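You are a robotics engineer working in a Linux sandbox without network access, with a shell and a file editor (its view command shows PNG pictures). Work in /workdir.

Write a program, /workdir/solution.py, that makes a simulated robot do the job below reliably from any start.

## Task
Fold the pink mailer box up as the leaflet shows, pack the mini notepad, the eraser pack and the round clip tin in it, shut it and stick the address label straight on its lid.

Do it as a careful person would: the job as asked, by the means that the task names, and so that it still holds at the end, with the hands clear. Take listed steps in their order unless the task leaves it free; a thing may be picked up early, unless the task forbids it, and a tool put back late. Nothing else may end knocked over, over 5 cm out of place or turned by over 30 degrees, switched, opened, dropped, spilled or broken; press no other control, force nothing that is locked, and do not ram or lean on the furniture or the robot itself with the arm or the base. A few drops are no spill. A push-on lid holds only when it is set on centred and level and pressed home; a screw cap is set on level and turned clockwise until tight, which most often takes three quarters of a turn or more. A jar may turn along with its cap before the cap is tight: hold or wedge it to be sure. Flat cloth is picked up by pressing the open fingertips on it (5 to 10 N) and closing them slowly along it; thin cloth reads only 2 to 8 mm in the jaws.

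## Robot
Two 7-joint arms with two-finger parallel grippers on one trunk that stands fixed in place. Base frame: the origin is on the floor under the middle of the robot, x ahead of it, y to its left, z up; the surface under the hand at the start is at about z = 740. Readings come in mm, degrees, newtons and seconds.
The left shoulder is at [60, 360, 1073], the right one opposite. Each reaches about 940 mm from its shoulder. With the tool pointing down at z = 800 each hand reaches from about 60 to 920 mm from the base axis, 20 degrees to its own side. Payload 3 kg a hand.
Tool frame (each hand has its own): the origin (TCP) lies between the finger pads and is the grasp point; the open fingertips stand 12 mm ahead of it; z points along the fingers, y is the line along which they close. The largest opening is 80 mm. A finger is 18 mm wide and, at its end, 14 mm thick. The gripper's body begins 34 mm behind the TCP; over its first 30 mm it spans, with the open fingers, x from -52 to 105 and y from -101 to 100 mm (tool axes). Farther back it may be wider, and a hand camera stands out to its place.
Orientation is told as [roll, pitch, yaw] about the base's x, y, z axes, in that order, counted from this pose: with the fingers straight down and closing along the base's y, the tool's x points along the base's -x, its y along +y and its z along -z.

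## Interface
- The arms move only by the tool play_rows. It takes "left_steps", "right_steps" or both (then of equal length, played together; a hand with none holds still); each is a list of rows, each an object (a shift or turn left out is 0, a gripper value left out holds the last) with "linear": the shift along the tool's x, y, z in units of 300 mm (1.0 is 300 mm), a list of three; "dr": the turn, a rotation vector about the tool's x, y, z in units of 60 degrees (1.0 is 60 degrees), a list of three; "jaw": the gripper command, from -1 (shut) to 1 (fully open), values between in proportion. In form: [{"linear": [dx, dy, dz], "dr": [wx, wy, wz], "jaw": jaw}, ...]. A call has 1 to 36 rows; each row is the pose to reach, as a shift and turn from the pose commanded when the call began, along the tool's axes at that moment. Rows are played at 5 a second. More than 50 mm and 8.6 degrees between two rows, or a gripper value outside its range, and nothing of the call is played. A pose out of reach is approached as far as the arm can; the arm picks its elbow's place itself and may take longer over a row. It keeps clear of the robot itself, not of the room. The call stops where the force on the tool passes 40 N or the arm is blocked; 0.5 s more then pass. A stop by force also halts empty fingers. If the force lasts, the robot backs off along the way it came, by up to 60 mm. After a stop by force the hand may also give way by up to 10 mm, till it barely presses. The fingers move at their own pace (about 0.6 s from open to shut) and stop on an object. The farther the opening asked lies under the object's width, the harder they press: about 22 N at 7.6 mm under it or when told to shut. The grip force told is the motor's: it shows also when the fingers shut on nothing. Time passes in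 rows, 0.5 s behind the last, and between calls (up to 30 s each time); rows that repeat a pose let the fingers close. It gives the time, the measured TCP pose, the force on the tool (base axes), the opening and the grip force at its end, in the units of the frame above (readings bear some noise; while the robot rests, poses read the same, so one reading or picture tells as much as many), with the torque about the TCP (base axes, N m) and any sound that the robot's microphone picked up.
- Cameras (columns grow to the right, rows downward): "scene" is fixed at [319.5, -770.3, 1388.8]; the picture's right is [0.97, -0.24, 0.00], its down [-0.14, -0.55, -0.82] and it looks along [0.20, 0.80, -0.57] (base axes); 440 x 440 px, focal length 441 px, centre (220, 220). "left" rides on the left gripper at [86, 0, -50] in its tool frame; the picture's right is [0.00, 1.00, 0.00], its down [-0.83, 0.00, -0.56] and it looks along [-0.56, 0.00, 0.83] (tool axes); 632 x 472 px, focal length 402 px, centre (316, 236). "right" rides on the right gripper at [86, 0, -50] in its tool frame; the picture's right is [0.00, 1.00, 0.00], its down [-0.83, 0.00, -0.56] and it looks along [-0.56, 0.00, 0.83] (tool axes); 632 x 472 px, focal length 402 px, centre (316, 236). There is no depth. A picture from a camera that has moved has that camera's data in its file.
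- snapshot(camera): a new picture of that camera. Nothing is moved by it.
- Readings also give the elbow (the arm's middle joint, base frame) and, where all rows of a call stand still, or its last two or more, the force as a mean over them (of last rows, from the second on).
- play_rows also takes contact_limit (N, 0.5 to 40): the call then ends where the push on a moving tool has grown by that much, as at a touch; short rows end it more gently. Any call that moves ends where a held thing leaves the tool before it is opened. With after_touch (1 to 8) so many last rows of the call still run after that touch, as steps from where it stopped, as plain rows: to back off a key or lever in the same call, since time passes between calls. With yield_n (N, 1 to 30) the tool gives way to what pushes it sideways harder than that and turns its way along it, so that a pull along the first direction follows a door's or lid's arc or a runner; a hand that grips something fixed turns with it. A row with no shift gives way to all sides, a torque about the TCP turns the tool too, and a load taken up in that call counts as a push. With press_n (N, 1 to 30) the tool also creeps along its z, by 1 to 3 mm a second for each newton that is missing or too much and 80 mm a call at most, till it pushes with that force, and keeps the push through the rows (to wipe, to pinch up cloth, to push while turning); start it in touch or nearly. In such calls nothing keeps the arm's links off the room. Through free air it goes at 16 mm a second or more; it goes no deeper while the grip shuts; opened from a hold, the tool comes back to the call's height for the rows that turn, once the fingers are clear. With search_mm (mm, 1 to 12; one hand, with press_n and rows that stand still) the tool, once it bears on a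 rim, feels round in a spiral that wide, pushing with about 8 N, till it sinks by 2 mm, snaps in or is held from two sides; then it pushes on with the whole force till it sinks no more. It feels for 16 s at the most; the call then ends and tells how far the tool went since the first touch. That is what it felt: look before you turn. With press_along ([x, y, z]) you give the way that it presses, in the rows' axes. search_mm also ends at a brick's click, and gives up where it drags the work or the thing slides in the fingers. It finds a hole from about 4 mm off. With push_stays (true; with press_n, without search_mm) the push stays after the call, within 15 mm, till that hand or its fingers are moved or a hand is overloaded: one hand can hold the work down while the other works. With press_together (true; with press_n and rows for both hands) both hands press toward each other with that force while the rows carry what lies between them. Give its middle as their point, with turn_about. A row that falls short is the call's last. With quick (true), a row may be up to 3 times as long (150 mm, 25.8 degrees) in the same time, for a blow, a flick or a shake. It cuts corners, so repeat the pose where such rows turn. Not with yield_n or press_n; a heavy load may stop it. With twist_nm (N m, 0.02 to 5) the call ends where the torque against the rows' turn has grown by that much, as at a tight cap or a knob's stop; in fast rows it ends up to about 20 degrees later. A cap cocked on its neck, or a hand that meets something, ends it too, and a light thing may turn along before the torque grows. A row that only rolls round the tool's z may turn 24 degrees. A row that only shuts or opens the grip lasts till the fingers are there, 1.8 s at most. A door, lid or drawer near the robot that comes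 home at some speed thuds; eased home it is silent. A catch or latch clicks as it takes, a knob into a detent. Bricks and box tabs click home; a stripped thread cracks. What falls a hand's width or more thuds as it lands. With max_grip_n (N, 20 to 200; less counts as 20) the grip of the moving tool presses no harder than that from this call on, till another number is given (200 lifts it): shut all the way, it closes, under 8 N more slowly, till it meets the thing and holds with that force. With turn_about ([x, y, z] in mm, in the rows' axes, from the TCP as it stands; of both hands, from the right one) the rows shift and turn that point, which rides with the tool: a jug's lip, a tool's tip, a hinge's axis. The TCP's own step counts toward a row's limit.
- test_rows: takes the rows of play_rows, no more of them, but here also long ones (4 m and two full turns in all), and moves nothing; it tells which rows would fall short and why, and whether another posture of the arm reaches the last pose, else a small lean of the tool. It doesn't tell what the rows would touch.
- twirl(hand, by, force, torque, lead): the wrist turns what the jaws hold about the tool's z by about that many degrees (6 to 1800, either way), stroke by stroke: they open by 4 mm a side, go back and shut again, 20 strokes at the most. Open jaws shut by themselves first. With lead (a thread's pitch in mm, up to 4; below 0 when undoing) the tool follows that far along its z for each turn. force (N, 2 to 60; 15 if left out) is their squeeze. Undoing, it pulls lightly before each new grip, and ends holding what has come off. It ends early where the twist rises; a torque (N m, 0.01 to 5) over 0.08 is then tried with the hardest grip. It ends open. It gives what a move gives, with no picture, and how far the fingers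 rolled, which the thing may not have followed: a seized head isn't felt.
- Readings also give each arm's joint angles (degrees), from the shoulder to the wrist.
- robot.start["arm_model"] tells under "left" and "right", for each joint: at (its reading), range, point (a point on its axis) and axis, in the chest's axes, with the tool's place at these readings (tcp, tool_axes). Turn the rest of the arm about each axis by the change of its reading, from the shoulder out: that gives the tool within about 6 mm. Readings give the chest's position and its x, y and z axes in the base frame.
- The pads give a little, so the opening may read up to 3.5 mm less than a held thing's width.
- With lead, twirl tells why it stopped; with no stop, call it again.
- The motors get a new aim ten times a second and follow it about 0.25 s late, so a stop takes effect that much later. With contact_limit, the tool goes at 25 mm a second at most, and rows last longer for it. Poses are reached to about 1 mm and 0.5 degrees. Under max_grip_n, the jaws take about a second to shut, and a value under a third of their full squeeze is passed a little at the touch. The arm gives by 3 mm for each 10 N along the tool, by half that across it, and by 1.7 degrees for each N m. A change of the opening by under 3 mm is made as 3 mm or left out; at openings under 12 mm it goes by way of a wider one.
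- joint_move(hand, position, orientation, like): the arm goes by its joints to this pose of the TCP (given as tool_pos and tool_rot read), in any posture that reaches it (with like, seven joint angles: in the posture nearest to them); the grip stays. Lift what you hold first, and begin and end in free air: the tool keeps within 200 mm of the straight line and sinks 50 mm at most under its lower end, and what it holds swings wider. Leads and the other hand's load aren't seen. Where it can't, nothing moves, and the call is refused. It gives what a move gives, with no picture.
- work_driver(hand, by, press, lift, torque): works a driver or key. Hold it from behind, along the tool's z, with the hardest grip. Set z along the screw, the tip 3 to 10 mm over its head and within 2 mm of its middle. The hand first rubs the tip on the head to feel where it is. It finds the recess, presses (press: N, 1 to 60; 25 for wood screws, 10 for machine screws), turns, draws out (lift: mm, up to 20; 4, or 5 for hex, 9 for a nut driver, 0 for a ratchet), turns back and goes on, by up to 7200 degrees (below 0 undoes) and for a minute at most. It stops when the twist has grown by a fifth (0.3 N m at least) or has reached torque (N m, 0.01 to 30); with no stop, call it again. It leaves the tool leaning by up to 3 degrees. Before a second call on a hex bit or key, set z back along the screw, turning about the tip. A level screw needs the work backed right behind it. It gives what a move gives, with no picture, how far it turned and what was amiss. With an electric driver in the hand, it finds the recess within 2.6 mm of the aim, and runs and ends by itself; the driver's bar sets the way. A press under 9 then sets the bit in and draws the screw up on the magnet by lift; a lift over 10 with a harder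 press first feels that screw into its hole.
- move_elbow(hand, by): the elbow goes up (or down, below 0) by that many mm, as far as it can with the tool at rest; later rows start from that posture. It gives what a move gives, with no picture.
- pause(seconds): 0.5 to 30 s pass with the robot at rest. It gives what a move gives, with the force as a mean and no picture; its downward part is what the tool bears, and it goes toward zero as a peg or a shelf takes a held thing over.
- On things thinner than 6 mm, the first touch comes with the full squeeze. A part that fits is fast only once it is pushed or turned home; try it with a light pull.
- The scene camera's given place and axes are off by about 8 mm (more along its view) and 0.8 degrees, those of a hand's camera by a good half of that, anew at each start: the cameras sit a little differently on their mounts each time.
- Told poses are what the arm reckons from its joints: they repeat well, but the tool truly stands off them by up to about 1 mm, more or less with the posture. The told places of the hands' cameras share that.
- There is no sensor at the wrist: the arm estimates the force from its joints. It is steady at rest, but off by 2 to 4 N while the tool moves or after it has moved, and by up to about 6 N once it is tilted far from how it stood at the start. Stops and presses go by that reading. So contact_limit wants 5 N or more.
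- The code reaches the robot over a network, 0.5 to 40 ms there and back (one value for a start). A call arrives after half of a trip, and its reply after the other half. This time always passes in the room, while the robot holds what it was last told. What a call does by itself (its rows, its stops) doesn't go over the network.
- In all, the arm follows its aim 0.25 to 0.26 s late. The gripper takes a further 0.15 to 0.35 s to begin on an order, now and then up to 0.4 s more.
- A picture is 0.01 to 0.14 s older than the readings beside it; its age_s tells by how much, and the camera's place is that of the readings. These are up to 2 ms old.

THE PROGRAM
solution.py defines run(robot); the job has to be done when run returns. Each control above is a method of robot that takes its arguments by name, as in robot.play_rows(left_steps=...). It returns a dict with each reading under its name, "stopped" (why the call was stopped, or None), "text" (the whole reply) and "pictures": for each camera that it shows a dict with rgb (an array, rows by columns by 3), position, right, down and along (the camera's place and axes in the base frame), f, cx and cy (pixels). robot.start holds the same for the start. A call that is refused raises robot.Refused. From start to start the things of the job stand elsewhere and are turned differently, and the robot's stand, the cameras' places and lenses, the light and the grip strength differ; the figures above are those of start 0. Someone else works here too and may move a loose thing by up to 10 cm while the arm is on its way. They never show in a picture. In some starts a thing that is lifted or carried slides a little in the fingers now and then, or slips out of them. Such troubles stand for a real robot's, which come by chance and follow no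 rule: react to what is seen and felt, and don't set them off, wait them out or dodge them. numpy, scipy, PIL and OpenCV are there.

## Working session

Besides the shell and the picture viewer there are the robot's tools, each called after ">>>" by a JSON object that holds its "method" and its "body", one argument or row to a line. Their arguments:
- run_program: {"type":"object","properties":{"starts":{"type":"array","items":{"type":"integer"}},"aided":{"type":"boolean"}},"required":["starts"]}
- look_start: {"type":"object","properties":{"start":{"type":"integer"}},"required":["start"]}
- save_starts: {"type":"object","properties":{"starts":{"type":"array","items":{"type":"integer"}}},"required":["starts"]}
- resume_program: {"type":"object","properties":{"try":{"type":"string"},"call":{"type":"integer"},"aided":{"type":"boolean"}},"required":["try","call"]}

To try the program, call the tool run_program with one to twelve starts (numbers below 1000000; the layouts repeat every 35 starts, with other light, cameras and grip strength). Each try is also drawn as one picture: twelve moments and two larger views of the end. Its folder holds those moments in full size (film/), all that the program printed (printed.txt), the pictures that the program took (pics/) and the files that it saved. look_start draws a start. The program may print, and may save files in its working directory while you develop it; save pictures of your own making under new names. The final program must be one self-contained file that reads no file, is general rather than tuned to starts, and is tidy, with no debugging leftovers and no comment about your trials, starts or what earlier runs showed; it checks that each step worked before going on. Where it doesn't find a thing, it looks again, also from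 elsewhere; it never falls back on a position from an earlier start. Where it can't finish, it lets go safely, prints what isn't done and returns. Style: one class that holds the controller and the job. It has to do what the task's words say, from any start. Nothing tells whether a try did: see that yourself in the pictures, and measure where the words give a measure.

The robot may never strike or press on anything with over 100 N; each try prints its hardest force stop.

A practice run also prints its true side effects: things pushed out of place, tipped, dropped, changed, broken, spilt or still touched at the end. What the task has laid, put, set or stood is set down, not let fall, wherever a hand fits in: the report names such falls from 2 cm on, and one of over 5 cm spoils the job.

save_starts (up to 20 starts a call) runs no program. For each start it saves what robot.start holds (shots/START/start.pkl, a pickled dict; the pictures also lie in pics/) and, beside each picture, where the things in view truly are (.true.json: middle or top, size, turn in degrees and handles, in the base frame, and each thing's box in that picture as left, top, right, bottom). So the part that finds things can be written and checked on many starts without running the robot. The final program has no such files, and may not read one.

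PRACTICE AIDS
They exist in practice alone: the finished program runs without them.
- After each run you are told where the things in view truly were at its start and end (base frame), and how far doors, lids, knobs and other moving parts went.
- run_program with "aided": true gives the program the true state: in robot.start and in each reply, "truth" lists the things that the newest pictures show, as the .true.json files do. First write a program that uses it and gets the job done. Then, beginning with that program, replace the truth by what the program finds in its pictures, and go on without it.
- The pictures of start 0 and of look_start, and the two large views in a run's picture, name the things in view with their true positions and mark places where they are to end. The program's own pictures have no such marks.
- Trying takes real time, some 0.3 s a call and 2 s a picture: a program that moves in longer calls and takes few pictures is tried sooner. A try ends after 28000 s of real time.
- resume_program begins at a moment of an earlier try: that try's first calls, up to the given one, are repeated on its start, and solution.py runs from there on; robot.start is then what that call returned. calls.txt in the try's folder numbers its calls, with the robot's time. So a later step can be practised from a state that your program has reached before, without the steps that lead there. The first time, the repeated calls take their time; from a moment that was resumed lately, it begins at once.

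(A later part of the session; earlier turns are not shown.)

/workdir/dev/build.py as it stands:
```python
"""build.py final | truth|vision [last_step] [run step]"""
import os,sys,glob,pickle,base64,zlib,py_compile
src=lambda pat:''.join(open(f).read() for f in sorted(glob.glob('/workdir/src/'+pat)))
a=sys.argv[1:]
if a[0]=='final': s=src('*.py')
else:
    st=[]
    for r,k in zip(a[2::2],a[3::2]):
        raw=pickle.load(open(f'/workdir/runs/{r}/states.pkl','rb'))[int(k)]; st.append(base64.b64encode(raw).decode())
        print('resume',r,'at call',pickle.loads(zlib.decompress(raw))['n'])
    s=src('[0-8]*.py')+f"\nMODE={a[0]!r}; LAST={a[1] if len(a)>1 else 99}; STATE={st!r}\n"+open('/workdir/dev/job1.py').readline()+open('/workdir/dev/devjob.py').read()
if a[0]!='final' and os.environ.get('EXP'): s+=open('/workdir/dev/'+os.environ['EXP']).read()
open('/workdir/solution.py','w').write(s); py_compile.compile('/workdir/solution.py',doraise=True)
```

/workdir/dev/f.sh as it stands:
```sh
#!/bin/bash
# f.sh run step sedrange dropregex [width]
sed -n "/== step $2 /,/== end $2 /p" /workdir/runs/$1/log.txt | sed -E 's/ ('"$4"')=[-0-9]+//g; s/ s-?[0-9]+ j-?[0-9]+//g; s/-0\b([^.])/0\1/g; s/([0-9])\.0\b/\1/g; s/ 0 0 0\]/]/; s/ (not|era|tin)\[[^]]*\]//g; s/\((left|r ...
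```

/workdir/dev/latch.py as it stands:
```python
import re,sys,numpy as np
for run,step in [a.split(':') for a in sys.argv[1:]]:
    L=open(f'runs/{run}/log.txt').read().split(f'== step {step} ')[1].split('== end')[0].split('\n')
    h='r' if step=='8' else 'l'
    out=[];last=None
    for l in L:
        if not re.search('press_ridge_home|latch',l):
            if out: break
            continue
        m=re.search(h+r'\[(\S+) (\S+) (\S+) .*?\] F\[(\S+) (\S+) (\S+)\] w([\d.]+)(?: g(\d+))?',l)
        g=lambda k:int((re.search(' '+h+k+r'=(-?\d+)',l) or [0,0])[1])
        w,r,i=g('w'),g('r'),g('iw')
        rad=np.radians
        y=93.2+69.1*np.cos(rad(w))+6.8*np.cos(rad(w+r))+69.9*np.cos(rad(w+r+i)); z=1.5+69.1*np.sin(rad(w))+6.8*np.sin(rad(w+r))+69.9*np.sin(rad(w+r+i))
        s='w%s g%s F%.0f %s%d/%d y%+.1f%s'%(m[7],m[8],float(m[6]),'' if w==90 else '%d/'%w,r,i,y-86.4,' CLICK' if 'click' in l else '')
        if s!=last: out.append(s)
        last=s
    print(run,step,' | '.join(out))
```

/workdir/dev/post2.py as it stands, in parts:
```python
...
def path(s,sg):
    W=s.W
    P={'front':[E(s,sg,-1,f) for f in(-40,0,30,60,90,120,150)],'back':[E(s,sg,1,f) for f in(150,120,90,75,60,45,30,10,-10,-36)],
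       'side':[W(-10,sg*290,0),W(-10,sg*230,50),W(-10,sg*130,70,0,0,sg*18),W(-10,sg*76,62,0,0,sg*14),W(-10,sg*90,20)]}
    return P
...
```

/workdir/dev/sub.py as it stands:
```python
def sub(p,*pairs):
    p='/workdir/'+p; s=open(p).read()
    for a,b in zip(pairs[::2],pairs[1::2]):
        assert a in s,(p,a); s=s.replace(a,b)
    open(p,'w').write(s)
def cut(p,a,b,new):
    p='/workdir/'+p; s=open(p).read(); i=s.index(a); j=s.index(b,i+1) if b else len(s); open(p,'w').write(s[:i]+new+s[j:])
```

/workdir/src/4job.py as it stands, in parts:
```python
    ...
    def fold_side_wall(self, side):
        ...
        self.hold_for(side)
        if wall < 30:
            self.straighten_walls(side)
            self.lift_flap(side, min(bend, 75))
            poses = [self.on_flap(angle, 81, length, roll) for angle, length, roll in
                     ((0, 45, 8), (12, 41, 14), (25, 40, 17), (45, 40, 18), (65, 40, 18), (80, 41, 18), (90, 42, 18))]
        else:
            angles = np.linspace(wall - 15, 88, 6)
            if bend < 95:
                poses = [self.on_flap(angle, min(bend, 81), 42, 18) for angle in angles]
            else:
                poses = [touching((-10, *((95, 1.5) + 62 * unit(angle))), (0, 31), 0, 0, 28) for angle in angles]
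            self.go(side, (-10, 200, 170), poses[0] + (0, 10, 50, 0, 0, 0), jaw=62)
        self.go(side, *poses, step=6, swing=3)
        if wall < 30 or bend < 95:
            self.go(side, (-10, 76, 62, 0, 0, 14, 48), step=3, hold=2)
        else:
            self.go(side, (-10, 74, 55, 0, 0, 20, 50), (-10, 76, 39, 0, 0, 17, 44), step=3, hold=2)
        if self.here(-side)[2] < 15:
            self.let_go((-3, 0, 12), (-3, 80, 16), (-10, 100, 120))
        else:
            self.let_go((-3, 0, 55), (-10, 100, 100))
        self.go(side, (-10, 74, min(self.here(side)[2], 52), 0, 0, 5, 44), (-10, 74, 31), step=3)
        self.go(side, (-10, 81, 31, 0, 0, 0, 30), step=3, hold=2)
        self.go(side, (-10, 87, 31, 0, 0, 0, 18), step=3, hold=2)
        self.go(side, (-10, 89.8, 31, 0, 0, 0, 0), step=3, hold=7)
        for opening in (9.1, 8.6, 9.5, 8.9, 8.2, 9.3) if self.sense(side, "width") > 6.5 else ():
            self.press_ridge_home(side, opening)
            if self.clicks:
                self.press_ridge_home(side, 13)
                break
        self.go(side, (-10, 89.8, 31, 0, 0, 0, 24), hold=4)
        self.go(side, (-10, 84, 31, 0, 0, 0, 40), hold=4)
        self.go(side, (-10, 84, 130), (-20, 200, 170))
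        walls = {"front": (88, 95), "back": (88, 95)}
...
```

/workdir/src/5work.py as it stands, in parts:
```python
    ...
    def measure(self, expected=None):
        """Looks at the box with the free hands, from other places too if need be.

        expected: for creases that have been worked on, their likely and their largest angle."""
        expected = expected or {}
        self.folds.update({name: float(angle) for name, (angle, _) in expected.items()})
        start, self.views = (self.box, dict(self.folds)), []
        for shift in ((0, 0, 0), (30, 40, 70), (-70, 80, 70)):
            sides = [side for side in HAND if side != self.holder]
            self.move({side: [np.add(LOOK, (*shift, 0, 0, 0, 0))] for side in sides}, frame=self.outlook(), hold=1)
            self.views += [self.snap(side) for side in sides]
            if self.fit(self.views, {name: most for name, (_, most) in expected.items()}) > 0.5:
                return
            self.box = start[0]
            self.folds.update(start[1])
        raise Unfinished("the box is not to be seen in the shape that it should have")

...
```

```bash
cd /workdir; dev/f.sh 084_start13 8 '1,200p' 'l|t|l[fb]e|[lr]wg|l(w|r|iw)' 150 | grep -v "set_swivel\|measure\|back_off\|hold_for" | sed -n '20,46p'; python dev/latch.py 084_start13:8 084_start13:11; dev/f.sh 084_start13 11 '1,200p' 'l|t|r[fb]e|[lr]wg|r(w|r|iw)' 150 | grep "fold_side_wall\|let_go\|true" | sed -n '11,22p'
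```

```text
fold_side_wall:1244 r[-9.8 87 31 0 0 0.3] F[0 1 1] w19.5 g9 f=88 b=88 rbe=90 rfe=90 rw=90 rr=31 riw=132 box[550 0 3]
fold_side_wall:1245 r[-9.6 90 31] F[-2 1 0] w8.5 g34 f=88 b=88 rbe=90 rfe=90 rw=90 rr=57 riw=122 box[550 3 3]t1
fold_side_wall:1251 r[-9.6 90 31] F[-1 1 1] w23.8 g0 f=88 b=88 rbe=90 rfe=90 rw=89 rr=43 riw=118 box[550 -4 3]
fold_side_wall:1252 r[-9.7 84 31] F[0 -2 2] w39.8 g0 f=88 b=88 rbe=89 rfe=89 rw=88 rr=38 riw=111 box[550 -1 3]
fold_side_wall:1253 r[-20 200 169] F[0 0 0] w39.8 g0 rbe=87 rfe=89 rw=51 rr=26 riw=76 box[546 11 6]
0.95 [546 10.6 5.7] rw=51 rr=5 riw=89 f=88 b=84 | true rfe=89 rw=51 rr=26 riw=76 box[546 11 6] | err [0.3 -0.4 -0.3]
fold_side_wall:1232 r[-10.1 188 122 0 0 18] F[0 -1 0] w61.7 g0 f=88 b=85 rr=26 riw=76 box[546 10 6]
fold_side_wall:1233 r[-10.4 95 73 0 0 17.9] F[0 -2 3] w61.7 g0 rbe=87 rfe=89 rw=64 rr=27 riw=79 box[546 10 6]
fold_side_wall:1235 r[-9.8 76 64 -0.3 0 14.8] F[0 -4 6] w47.9 g0 rbe=89 rfe=89 rw=86 rr=27 riw=78 box[547 11 6]
let_go:337 l[-21 200 114] F[0 -1 -1] w75.7 g0 f=88 b=85 rbe=87 rfe=89 rw=73 rr=29 riw=88 box[545 24 6]
fold_side_wall:1242 r[-6.4 70 56 -0.3 0 4.1] F[0 1 6] w44.2 g1 f=88 b=91 rbe=119 rfe=90 rw=89 rr=20 riw=98 box[549 15 6] row 12  force on the tool pas
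0.72 [549 29 6.4] | true rfe=89 rw=51 rr=27 riw=76 box[547 30 6] | err [2.4 -1.2 0.4]
fold_side_wall:1232 r[-10.3 187 123 0 0 17.6] F[0 -2 0] w62 g0 f=88 b=88 rr=27 riw=76 box[547 30 6]
fold_side_wall:1233 r[-10.6 96 73 0 0 17.5] F[1 -4 2] w62 g0 rbe=87 rfe=89 rw=62 rr=27 riw=80 box[547 29 6]
fold_side_wall:1235 r[-9.3 79 74 0.6 0 12.6] F[-5 -8 30] w47.9 g0 rbe=89 rfe=89 rw=82 rr=27 riw=76 box[547 29 6]
let_go:337 l[-21 199 115] F[0 -1 0] w75.7 g0 f=88 b=88 rbe=89 rfe=89 rw=82 rr=27 riw=76 box[547 30 6]
fold_side_wall:1242 r[-10 75 31] F[-1 1 4] w44 g1 f=90 b=86 rbe=89 rfe=89 rw=87 rr=36 riw=108 box[547 30 6]
fold_side_wall:1243 r[-9.4 82 31] F[-1 0 0] w30.1 g0 f=90 b=86 rbe=89 rfe=89 rw=89 rr=38 riw=116 box[547 28 6]
fold_side_wall:1244 r[-9.9 87 30] F[0 1 1] w17.1 g1 f=89 b=86 rbe=90 rfe=90 rw=90 rr=41 riw=127 box[547 27 6]
fold_side_wall:1245 r[-10.3 90 30 0 0 -0.3] F[0 0 1] w8.5 g42 f=89 b=86 rbe=90 rfe=90 rw=90 rr=57 riw=122 box[547 29 6]
press_ridge_home:1264 r[-10.2 90 30 0 0 -0.3] F[0 0 1] w14.1 g2 f=89 b=86 rbe=90 rfe=90 rw=90 rr=48 riw=124 box[547 26 6]
press_ridge_home:1265 r[-10.3 90 30 0 0 -0.3] F[0 0 1] w9.9 g7 f=89 b=86 rbe=90 rfe=90 rw=90 rr=56 riw=122 box[547 28 6]
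press_ridge_home:1268 r[-9.1 91 28 0 -0.4 -0.6] F[-5 -3 18] w9.4 g5 f=89 b=86 rbe=90 rfe=90 rw=90 rr=62 riw=118 box[547 28 6]
press_ridge_home:1268 r[-8.9 92 27 0.3 -0.5 -0.6] F[-6 -3 23] w9.8 g7 f=89 b=86 rbe=90 rfe=90 rw=90 rr=80 riw=100 box[548 28 6]t1 heard: click, click
press_ridge_home:1268 r[-8.7 92 27 0.3 -0.5 -0.6] F[-5 -2 26] w9.9 g7 f=89 b=88 rbe=90 rfe=90 rw=90 rr=80 riw=100 box[548 28 6]t1
press_ridge_home:1268 r[-8.6 91 27 0.3 -0.5 -0.6] F[-6 -4 30] w9.9 g7 f=89 b=88 rbe=90 rfe=90 rw=90 rr=80 riw=100 box[548 28 6]t1
press_ridge_home:1269 r[-9.7 90 30 0 0 -0.3] F[0 0 -1] w9.5 g5 f=89 b=88 rbe=90 rfe=90 rw=90 rr=81 riw=100 box[546 28 6]t1
084_start13 8 w14.1 g2 F1 48/124 y-8.0 | w9.9 g7 F1 56/122 y-1.3 | w9.4 g5 F18 62/118 y+0.8 | w9.8 g7 F23 80/100 y+0.1 CLICK | w9.9 g7 F26 80/100 y+0.1 | w9.9 g7 F30 80/100 y+0.1 | w9.5 g5 F-1 81/100 y+1.3 | w12.5 g0 F-1 79/100 y-1.1 | w12.5 g0 F16 80/100 y+0.1 | w12.5 g0 F21 88/92 y+0.0 | w12.5 g0 F24 89/91 y+0.0 | w12.5 g0 F28 90/91 y+1.2 | w12.5 g0 F0 89/91 y+0.0
084_start13 11 w13.9 g1 F-0 51/122 y-7.0 | w10.1 g4 F-0 56/121 y-2.5 | w10.1 g4 F16 58/120 y-1.4 | w10.5 g6 F24 69/109 y-2.0 | w10.5 g6 F27 69/109 y-2.0 | w10.5 g6 F31 69/109 y-2.0 | w9.7 g2 F-1 63/116 y-0.5 | w13.9 g1 F-1 59/114 y-7.5 | w9.1 g6 F-1 61/119 y+0.9 | w9.2 g7 F16 65/115 y+0.6 | w9.4 g8 F22 76/105 y+1.4 | w9.5 g8 F26 80/100 y+0.1 CLICK | w9.5 g8 F29 80/100 y+0.1 | w9.5 g7 F-1 80/100 y+0.1 | w12.5 g0 F-1 79/100 y-1.1 | w12.5 g0 F12 79/100 y-1.1 | w12.5 g0 F20 82/98 y+0.1 | w12.5 g0 F24 88/92 y+0.0 | w12.5 g0 F27 89/91 y+0.0 | w12.5 g0 F-1 88/91 y-1.2
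0.93 [545 -19.7 4.2] lw=52 lr=27 liw=75 f=95 b=90 | true lbe=88 lfe=87 lw=50 lr=28 liw=76 box[545 -21 5] | err [0 1.3 -0.8]
fold_side_wall:1232 l[-11.4 127 103 0.3 0.4 28] F[0 0 0] w61.9 g0 lbe=88 lfe=87 lw=50 lr=28 liw=76 box[545 -21 5]
fold_side_wall:1233 l[-12 70 78 0.3 0.4 28] F[-1 2 -1] w62 g1 lbe=89 lfe=89 lw=86 lr=28 liw=76 box[545 -21 5]
fold_side_wall:1237 l[-10.1 76 39 0 0 17.2] F[1 -2 1] w44.2 g1 f=91 lbe=89 lfe=89 lw=85 lr=32 liw=102 box[545 -21 5]
let_go:337 r[-22 216 118] F[-1 1 0] w79.9 g0 f=91 b=90 lbe=89 lfe=89 lw=85 lr=33 liw=101 box[545 -20 4]
fold_side_wall:1242 l[-9.2 74 31] F[0 -1 1] w44.2 g1 f=91 b=90 lbe=89 lfe=89 lw=87 lr=35 liw=107 box[546 -21 4]
fold_side_wall:1243 l[-9.5 81 31] F[2 -1 -1] w27.4 g1 f=91 b=90 lbe=90 lfe=90 lw=89 lr=39 liw=117 box[546 -20 4]
fold_side_wall:1244 l[-8.9 87 31] F[2 -2 -1] w17.6 g1 f=91 b=90 lbe=90 lfe=90 lw=90 lr=42 liw=125 box[546 -19 4]
fold_side_wall:1245 l[-9.2 89 31] F[2 -2 -1] w8.5 g42 f=91 b=90 lbe=90 lfe=90 lw=90 lr=57 liw=122 box[546 -21 4]t1
fold_side_wall:1251 l[-10 90 31] F[1 0 -1] w24.5 g0 f=91 b=90 lbe=90 lfe=90 lw=90 lr=88 liw=91 box[544 -20 4]
fold_side_wall:1252 l[-10.4 84 31] F[1 0 0] w40.5 g0 f=91 b=90 lbe=90 lfe=90 lw=90 lr=88 liw=91 box[544 -20 4]
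fold_side_wall:1253 l[-20 200 170] F[1 -2 0] w40.5 g0 lfe=90 lw=90 lr=88 liw=91 box[545 -20 4]
```

```bash
cd /workdir; python - <<'EOF'
import sys; sys.path.insert(0,'dev')
from sub import *
sub('src/4job.py','if bend < 95:','if bend < 75:','if wall < 30 or bend < 95:','if wall < 30 or bend < 75:','(9.1, 8.6, 9.5, 8.9, 8.2, 9.3)','(8.7, 8.3, 9.1, 8.0, 8.7, 9.4)')
EOF
for s in 5 13 2 9 24; do for k in 6 7; do dev/f.sh 081_start$s $k '1,200p' 'l|t|l[fb]e|[lr]wg|l(w|r|iw)' 150 | grep "true" ; done; done; for k in 9 10; do dev/f.sh 084_start13 $k '1,200p' 'l|t|r[fb]e|[lr]wg|r(w|r|iw)' 150 | grep "true" ; done; sed -n '/def scan_crease/,/def /p' src/2vision.py
```

```text
0.87 [585 -29 -15.6] | true rbe=-19 rfe=-17 box[586 -30 -16] | err [-0.5 1.1 0.4]
0.84 [596 -26 -12.7] f=73 rfe=22 | true f=72 b=80 rfe=96 box[596 -28 -13] | err [0.5 2 0.3]
0.87 [596 -26 -12.7] f=73 rfe=100 | true f=72 b=80 rfe=96 box[596 -28 -13] | err [0 1.9 0.3]
0.86 [595 -27 -12.7] b=73 rbe=88 | true f=72 b=74 rfe=96 box[595 -29 -13] | err [0.4 2 0.3]
0.88 [548 2.8 3.3] f=73 rfe=52 | true f=73 b=83 rfe=94 box[549 2 3] | err [-0.6 0.8 0.3]
0.88 [548 2.5 3.3] f=73 rfe=97 | true f=72 b=83 rfe=94 box[549 1 3] | err [-0.5 1.5 0.3]
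0.87 [548 2.2 3.2] b=73 rbe=91 | true f=72 b=74 rfe=94 box[549 1 3] | err [-0.9 1.2 0]
0.87 [556 -11.8 15.4] f=74 rfe=88 | true f=74 b=82 rfe=89 box[555 -14 15] | err [1.1 2.2 0.4]
0.85 [556 -12.1 15.4] b=73 rbe=91 | true f=74 b=74 rfe=89 box[555 -15 15] | err [0.9 2.9 0.4]
0.86 [619 11.8 -6.9] f=73 rfe=91 | true f=73 b=80 rfe=90 box[618 11 -7] | err [0.6 0.8 0]
0.86 [618 11.9 -6.8] b=74 rbe=94 | true f=73 b=74 rfe=90 box[618 11 -7] | err [0 0.9 0]
0.87 [582 -36 11.8] f=75 rfe=85 | true f=75 b=83 rfe=89 box[581 -39 12] | err [1.5 3.3 0]
0.89 [582 -40 11.9] | true rbe=-19 rfe=89 box[581 -40 12] | err [1.2 0.4 0]
0.86 [589 -37 13.3] b=69 rbe=67 | true f=75 b=70 rfe=89 box[588 -40 13] | err [1.1 2.8 0.3]
0.85 [547 29 6.1] | true lfe=-18 box[547 28 6] | err [0 1.5 0]
0.88 [536 -42 1.7] | true lfe=-18 box[536 -43 2] | err [0 1.2 -0.3]
0.74 [537 -43 1.6] f=90 lfe=85 | true f=90 b=88 lfe=86 box[537 -43 2] | err [-0.5 -0.4 -0.4]
0.59 [543 -45 3.6] b=90 lbe=85 | true f=90 b=89 lfe=86 box[538 -43 2] | err [4.7 -2.5 1.6]
    def scan_crease(self, views, name, angles):
        """Sets a crease to that of the angles which agrees best with the views."""
        expected, scores = self.folds[name], []
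        for self.folds[name] in angles:
            scores.append(sum(map(self.agreement, views)))
        self.folds[name] = angles[np.argmax(scores - 0.02 * abs(angles - expected))]

    def match_outline(self, view, reach):
```

```bash
cd /workdir; cat dev/fe.py; cat dev/fv.py; for r in 081_start5 084_start13 079_start0 079_start25; do grep " fit " runs/$r/log.txt | awk '{printf "%s ", $3}'; echo; done
```

```text
"""sequential offline evaluation: fe.py run mode [draw idx...]  mode: ok | fail | N (prior offset)"""
from fv import *
import time
def expected(r,f):
    L=list(r['loose']); k=r['k']
    if not L: return {}
    if k in(1,2): return {'front':((23,80),(68,100))[k-1]}
    if k==3: return {'back':(24,90)}
    if k==4: return {"back": (88, 110), "lid": (2, 30), "left back ear": (-18, 10), "right back ear": (-18, 10)}
    if k==5: return {"front": (88, 110), "left front ear": (-18, 10), "right front ear": (-18, 10)}
    if k in(6,7,9,10): return {L[1]:(f[L[1]],100),L[0]:(85,115)}
    if k in(8,11):
        n=L[0].split()[0]; return {f"{n} wall": (90, 93), f"{n} ridge": (70, 90), f"{n} inner wall": (90, 120),"front": (88, 95), "back": (88, 95)}
    if k==16: return {"lid": (0, 30), "left wing": (100, 130), "right wing": (100, 130), "tuck": (65, 110)}
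    if k==17: return {"lid": (90, 90), "tuck": (90, 90)}
R=records(sys.argv[1]); mode=sys.argv[2]; show=list(map(int,sys.argv[3:])); folds=dict(R[0]['folds']); ims=[]; rng=np.random.default_rng(1)
def one(r,pics,E,off=0):
    j=job(pics); j.folds=dict(folds); j.folds.update({n:float(a[0]) for n,a in E.items()}); V=load(j,pics['files']); t=time.time()
    if off: j.box=j.box+np.r_[off*unit(rng.uniform(0,360)),off*rng.choice([-.3,.3])]
    q=j.fit(V,{n:a[1] for n,a in E.items()}); T=pics['truth']; b=T.get('pink mailer box')
    e=wrap(j.box-np.r_[b['centre'][:2],b['yaw']+90]) if b else ''
    return j,V,' '.join(map(str,['k%d'%r['k'],'%.0f'%(100*q),e,*['%s=%.0f/%s'%(short(n),j.folds[n],'%.0f'%T[tname(n)]['now'] if tname(n) in T else '') for n in j.folds if n in E and (mode in('ok','fail'))],'%.0fs'%(time.time()-t)]))
for i,r in enumerate(R):
    if len(r['files'])<len(r['n']): continue
    E=expected(r,folds)
    if mode=='fail' and E: j,V,s=one(r,R[i-1],E); print(i,s)
    elif mode not in('ok','fail'): j,V,s=one(r,r,E,int(mode)); print(s,end=' | ')
    j2,V2,s=one(r,r,E); folds=dict(j2.folds)
    if mode=='ok': j,V=j2,V2; print(i,s)
    if i in show:
        for v in V:
            im=draw(j,v); cv2.putText(im,'%d k%d %s'%(i,r['k'],v['name']),(5,25),0,0.9,(0,0,255),2); ims.append(im)
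if ims: sheet(ims,"/workdir/dev/o.png",cols=min(len(ims),4),scale=1 if len(ims)<3 else 0.6)
"""offline fits: helpers"""
from vis import *
def tname(n):
    return 'pink mailer box ' + {'front': 'front wall', 'back': 'back wall', 'tuck': 'tuck flap'}.get(n, n.replace('t wall', 't outer wall').replace('ridge', 'wall top').replace('wing', 'lid wing'))
short = lambda n: ''.join(w[0] for w in n.split()) + ('g' if 'wing' in n else '')
def records(run):
    F=files(run); meta=[(f,np.array(json.load(open(f[:-4]+'.json'))['position'])) for f in F]
    R=pickle.load(open(f'/workdir/runs/{run}/fits.pkl','rb')); i=0
    for r in R:
        r['files']=[]
        for n,name,pos in r['n']:
            for k in range(i,len(meta)):
                if meta[k][0].endswith(name+'.png') and np.linalg.norm(meta[k][1]-pos)<0.06: r['files'].append(meta[k][0]); i=k+1; break
    return R
def job(r):
    j=MailerJob(FakeRobot); j.wood=dict(r['wood']); j.camera_error=dict(r['err']); j.box=r['box'].copy(); j.folds=dict(r['folds']); j.holder=r['holder']; j.things=dict(r['things']); return j
def settrue(j,r):
    T=r['truth']; t=T['pink mailer box']; j.box=np.r_[t['centre'][:2],wrap(t['yaw']+90)]
    j.folds.update({n:T[tname(n)]['now'] for n in j.folds if tname(n) in T})
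def sheet(ims,path,cols=4,scale=0.6):
    ims=[cv2.resize(i,None,fx=scale,fy=scale,interpolation=cv2.INTER_AREA) for i in ims]
    while len(ims)%cols: ims.append(ims[0]*0)
    cv2.imwrite(path,np.vstack([np.hstack(ims[k:k+cols]) for k in range(0,len(ims),cols)]))
if __name__=='__main__':
    R=records(sys.argv[1]); ims=[]
    for i,r in enumerate(R):
        print(i,r['k'],len(r['files']),len(r['n']),list(r['loose']),end='; ')
    for i in map(int,sys.argv[2:]):
        r=R[i]; j=job(r); settrue(j,r)
        for v in load(j,r['files']):
            im=draw(j,v); cv2.putText(im,'%d k%d %s'%(i,r['k'],v['name']),(5,25),0,0.9,(0,0,255),2); ims.append(im)
    if ims: sheet(ims,'/workdir/dev/o.png')
0.90 1.00 0.89 1.00 0.90 1.00 1.00 1.00 1.00 0.84 1.00 0.91 1.00 0.91 1.00 0.91 1.00 1.00 0.91 1.00 0.91 1.00 0.91 1.00 0.91 1.00 0.92 1.00 0.87 1.00 0.86 1.00 0.87 1.00 0.87 0.97 0.83 0.97 1.00 1.00 1.00 1.00 0.80 0.93 1.00 0.80 0.87 0.84 0.87 0.86 0.81 0.93 0.98 0.89 0.90 0.93 0.96 0.96 0.97 0.95 0.88 0.84 0.74 0.77 
0.95 0.72 0.75 0.85 0.88 0.74 0.59 0.93 0.91 
0.89 1.00 1.00 0.99 0.81 0.95 0.98 0.81 0.88 0.88 0.80 0.89 0.88 0.92 0.88 0.90 0.91 0.87 0.94 0.91 
0.76 0.95 0.94 0.96 0.90 0.81 0.90 0.84 0.78 0.81 0.88 0.87 0.78 0.88 0.87 0.88 0.91 0.84 0.64 0.67 0.78 0.77 0.80 0.85 0.69 0.89 
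```

```bash
cd /workdir; sed -n '1,/def votes/p' src/2vision.py
```

```text
    # ------------------------------------------------------------------ pictures

    def view(self, picture, name):
        """A picture with its pixels sorted by colour, and a map of how pink they are."""
        rgb = cv2.GaussianBlur(np.asarray(picture["rgb"], np.float32), (0, 0), 0.8) + 3
        chroma = cv2.blur(rgb, (3, 3))
        chroma = np.log(chroma[..., ::2] / chroma[..., 1:2])
        if name not in self.wood:
            wood = np.array([0.2, -0.4])
            for radius in (0.2, 0.12, 0.08):
                wood = np.median(chroma[np.linalg.norm(chroma - wood, axis=2) < radius], 0)
            self.wood[name] = wood
        chroma -= self.wood[name]
        colour = np.argmin([np.linalg.norm(chroma - colour, axis=2) for colour in COLOURS.values()], 0)
        marks = np.array([{"card": 1.0, "wood": -1.0}.get(name, -0.3) for name in COLOURS])[colour]
        red, blue = np.exp(-self.wood[name] - COLOURS["grey"])
        pink = (rgb[..., 0] * red + 0.55 * rgb[..., 2] * blue - 1.55 * rgb[..., 1]) / 0.37
        return {"name": name, "position": np.array(picture["position"], float), "f": picture["f"],
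                "axes": np.array([picture[axis] for axis in ("right", "down", "along")], float),
                "centre": np.array([picture["cx"], picture["cy"]]) - 0.5, "light": rgb[..., 1],
                "colour": colour, "pink": pink, "marks": marks}

    def snap(self, side):
        name = HAND[side]
        return self.view(self.robot.snapshot(camera=name)["pictures"][name], name)

    @staticmethod
    def pixels_of(view, colour):
        return view["colour"] == list(COLOURS).index(colour)

    def camera(self, view):
        error = self.camera_error[view["name"]]
        return view["position"] + error[:3] @ view["axes"], rotation(error[3:]) @ view["axes"]

    def project(self, view, points):
        position, axes = self.camera(view)
        local = (points - position) @ axes.T
        return view["centre"] + view["f"] * local[..., :2] / np.maximum(local[..., 2:], 1.0)

    def on_plane(self, view, pixels, height):
        """Where the rays through these pixels meet the level plane at a height over the table."""
        position, axes = self.camera(view)
        rays = np.c_[(pixels - view["centre"]) / view["f"], np.ones(len(pixels))] @ axes
        return (position + rays * (TABLE + height - position[2]) / np.minimum(rays[:, 2:], -0.05))[:, :2]

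    @staticmethod
    def sample(image, pixels, outside=0.0):
        at = np.clip(pixels, -9, 9999).astype(np.float32).reshape(-1, pixels.shape[-2], 2)
        values = cv2.remap(image.astype(np.float32), at, None, cv2.INTER_LINEAR, borderValue=outside)
        return values.reshape(pixels.shape[:-1])

    def votes(self, views, colours, points):
```

```bash
cd /workdir; sed -n '/def panel_frames/,/def patches/p' src/2vision.py; python dev/fe.py 084_start13 ok 5 6 2>&1 | tail -5
```

```text
    def panel_frames(self):
        """For each panel the turn and shift that take its points from the flat blank to the base frame."""
        frames = {"floor": (rz(self.box[2]), np.r_[self.box[:2], TABLE])}
        for name, (parent, point, out, _) in list(PANELS.items())[1:]:
            fold, crease = turn((out[1], -out[0], 0), self.folds[name]), np.r_[point, 1.5]
            matrix, shift = frames[parent]
            frames[name] = matrix @ fold, matrix @ (crease - fold @ crease) + shift
        return [np.array(part) for part in zip(*frames.values())]

    def render(self, view):
        """The pixels that the box's model covers, and its edges as panel numbers, points in the blank,
        normals in the picture and pixels."""
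        position = self.camera(view)[0]
        covered = np.zeros(view["pink"].shape, np.uint8)
        parts = [(np.zeros(0, int), np.zeros((0, 3)), np.zeros((0, 2)), np.zeros((0, 2)))]
        for number, (matrix, shift, panel) in enumerate(zip(*self.panel_frames(), PANELS.values())):
            face = 3.0 * (matrix[:, 2] @ (position - shift) > 1.5)
            corners = np.insert(panel[3], 2, face, 1) @ matrix.T + shift
            if ((corners - position) @ view["axes"][2]).min() < 15:
                continue
            cv2.fillPoly(covered, [np.round(self.project(view, corners) * 8).astype(np.int32)], 1, shift=3)
            points, directions = np.insert(OUTLINES[number][0], 2, face, 1), OUTLINES[number][1] @ matrix.T[:2]
            pixels, ahead = self.project(view, points @ matrix.T + shift + np.stack([0 * directions, directions]))
            normals = (ahead - pixels)[:, ::-1] * (1, -1)
            normals /= np.maximum(np.linalg.norm(normals, axis=1, keepdims=True), 1e-6)
            parts.append((np.full(len(points), number), points, normals, pixels))
        return covered, *(np.concatenate(part) for part in zip(*parts))

    def hidden(self, view, points):
        """Which points of the base frame lie behind a panel of the box."""
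        matrices, shifts = self.panel_frames()
        eye = (self.camera(view)[0] - shifts)[:, None] @ matrices
        rays = (points - shifts[:, None]) @ matrices - eye
        share = (1.5 - eye[..., 2:]) / np.where(rays[..., 2:] == 0, 1e-6, rays[..., 2:])
        hits = (eye + share * rays)[..., :2]
        inside = (share > 0) & (share < 0.97) & (hits > BOUNDS[:, :1]) & (hits < BOUNDS[:, 1:])
        return inside.all(2).any(0)

    def agreement(self, view):
        """How well the model covers what is pink in a view, and how many of its edges lie on edges in it."""
        covered, numbers, points, normals, pixels = self.render(view)
        matrices, shifts = self.panel_frames()
        seen = ~self.hidden(view, np.einsum("nij,nj->ni", matrices[numbers], points) + shifts[numbers])
        across = pixels[:, None] + np.arange(-3, 3.1, 1.5)[:, None] * normals[:, None]
        light = np.log(self.sample(view["light"], across, np.nan))
        contrast = np.minimum(abs(light[:, 2:] - light[:, :-2]).max(1) / 0.2, 1)
        return view["marks"][covered > 0].sum() / 100 + np.nansum(contrast[seen] - 0.4)

    def scan_crease(self, views, name, angles):
        """Sets a crease to that of the angles which agrees best with the views."""
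        expected, scores = self.folds[name], []
        for self.folds[name] in angles:
            scores.append(sum(map(self.agreement, views)))
        self.folds[name] = angles[np.argmax(scores - 0.02 * abs(angles - expected))]

    def match_outline(self, view, reach):
        """Pairs points of the box's expected outline with the pink edge found within reach (pixels) of them.

        Returns panel numbers, points in the blank, outward normals and found pixels, and the number of
        outline points that lie in the picture."""
        covered, numbers, points, normals, pixels = self.render(view)
        near = self.sample(covered, pixels[:, None] + np.array([-5, -2.5, 2.5, 5])[:, None] * normals[:, None], 0.5)
        normals *= np.sign(near[:, :2].sum(1) - near[:, 2:].sum(1))[:, None]
        keep = abs(near[:, :2].sum(1) - near[:, 2:].sum(1)) > 1.9
        numbers, points, normals, pixels = numbers[keep], points[keep], normals[keep], pixels[keep]
        if not keep.any():
            return numbers, points, normals, pixels, 0

        steps = np.arange(-reach - 4, reach + 4.1, 0.5)
        line = pixels[:, None] + steps[:, None] * normals[:, None]
        pink, light = self.sample(view["pink"], line, np.nan), self.sample(view["light"], line, 1.0)
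        inner, outer = pink[:, :-16] + pink[:, 3:-13], pink[:, 16:] + pink[:, 13:-3]
        scale = light[:, :-16] + light[:, 3:-13]
        drop = (pink[:, 6:-10] - pink[:, 10:-6]) / scale * (1 - 0.5 * (steps[8:-8] / reach) ** 2)
        drop = np.where((inner > 0.55 * scale) & (outer < 0.4 * inner), drop, -1.0)
        best, rows = drop.argmax(1), np.arange(len(drop))
        found = drop[rows, best] > 0
        window = best[:, None] + np.arange(2, 15)
        level = (2 * pink[rows[:, None], window] - outer[rows, best, None]) \
            / np.maximum(inner - outer, 1e-3)[rows, best, None]
        offset = steps[best + 2] - 0.25 + 0.5 * np.clip(level, 0, 1).sum(1)
        found &= np.isfinite(offset)
        target = pixels + offset[:, None] * normals
        return numbers[found], points[found], normals[found], target[found], len(found)

    def fit_box(self, views, loose, reaches=(20, 10, 5, 3), calibrate=False):
        """Moves the box's model onto the views. loose: how unsure each crease's angle is beforehand.

        Returns the share of the outline that was found where the model has it."""
        names = list(loose)
        cameras = list(self.camera_error) if calibrate else []
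        spread = np.r_[40, 40, 15, [loose[name] for name in names], [4, 4, 9, 0.5, 0.5, 0.5] * len(cameras)]
        prior = np.r_[self.box, [self.folds[name] for name in names], np.zeros(6 * len(cameras))]
        values = prior.copy()

        def misfit(values):
            self.box = values[:3].copy()
            self.folds.update(zip(names, values[3:]))
            self.camera_error.update(zip(cameras, values[3 + len(names):].reshape(-1, 6).copy()))
            matrices, shifts = self.panel_frames()
            return np.concatenate([
                ((self.project(view, np.einsum("nij,nj->ni", matrices[numbers], points) + shifts[numbers])
                  - target) * normals).sum(1) for view, (numbers, points, normals, target, _) in zip(views, matches)])

        for reach in reaches:
            matches = [self.match_outline(view, reach) for view in views]
            for _ in range(3):
                error = misfit(values)
                slopes = np.array([misfit(values + step) - error for step in np.eye(len(values)) * 0.01]).T * 100
                weight = 1 / (1 + (error / (0.3 * reach)) ** 2) ** 2 / 9
                normal = slopes.T @ (slopes * weight[:, None]) + np.diag(spread ** -2.0)
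                values = values - np.linalg.solve(normal, slopes.T @ (weight * error) + (values - prior) / spread ** 2)
            error = misfit(values)
        return (abs(error) < 2.5).sum() / max(sum(match[4] for match in matches), 1)

    def search_box(self, views, shifts, turns):
        """Puts the box's model where, of these shifts and turns, it best covers what is pink."""
        inside = []
        for matrix, shift, panel in zip(*self.panel_frames(), PANELS.values()):
            middle = panel[3].mean(0)
            points = middle + 0.8 * (along_outline(panel[3], 45.0)[0].reshape(-1, 2) - middle)
            inside += list(np.c_[points, np.full(len(points), 1.5)] @ matrix.T + shift)
        inside = np.array(inside) - np.r_[self.box[:2], 0]
        moves = np.array([(self.box[0] + x, self.box[1] + y, 0) for x in shifts for y in shifts])
        scores = np.array([sum(self.sample(view["marks"], self.project(view, inside @ rz(angle).T + moves[:, None]))
                               for view in views).sum(1) for angle in turns])
        angle, move = np.unravel_index(scores.argmax(), scores.shape)
        self.box = np.r_[moves[move, :2], wrap(self.box[2] + turns[angle])]

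    # ------------------------------------------------------------------ measuring the rest of the table

    def patches(self, view, mask, height, area):
4 k9 80 [ 0.1  1.3 -0.2] 1s
5 k9 47 [ 4.  -2.   1.3] f=91/90 lfe=85/86 5s
6 k10 51 [ 4.7 -2.6  1.7] b=90/89 lbe=88/ 5s
7 k11 82 [ 0.   1.2 -0.7] f=91/ b=90/ lw=52/50 lr=30/28 liw=72/76 17s
8 k11 78 [-0.9  1.2 -0.1] f=89/ b=89/ fw=93/ fr=72/ fiw=90/ 11s
```

View /workdir/dev/o.png

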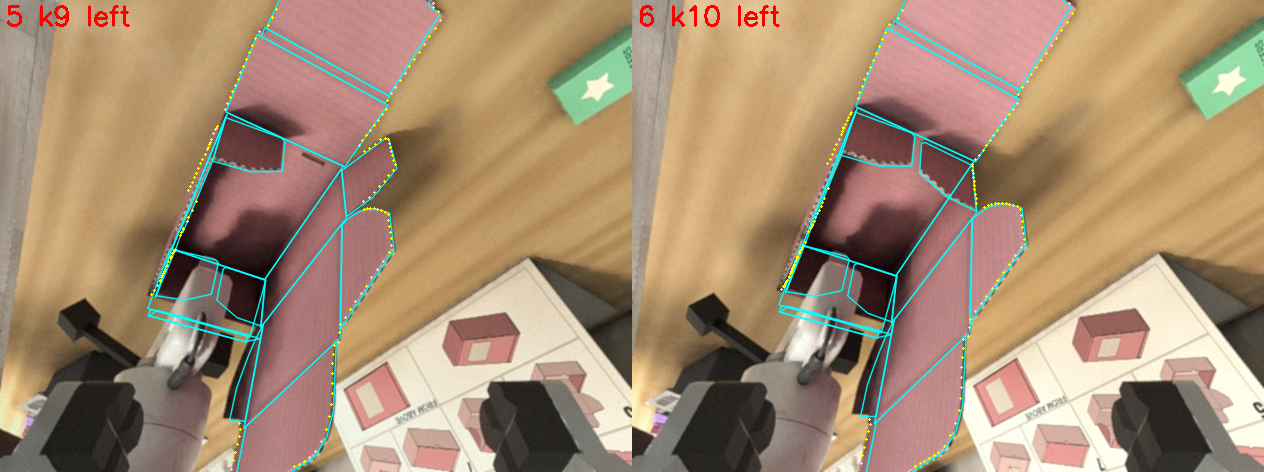

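```bash
cd /workdir; python - <<'EOF'
import sys; sys.path.insert(0,'dev')
from sub import *
sub('src/5work.py','for shift in ((0, 0, 0), (30, 40, 70), (-70, 80, 70)):','for shift, enough in (((0, 0, 0), 0.72), ((30, 40, 70), 0.62), ((-70, 80, 70), 0.5)):','expected.items()}) > 0.5:','expected.items()}) > enough:')
EOF
python dev/build.py vision
```

```text
(no output)
```

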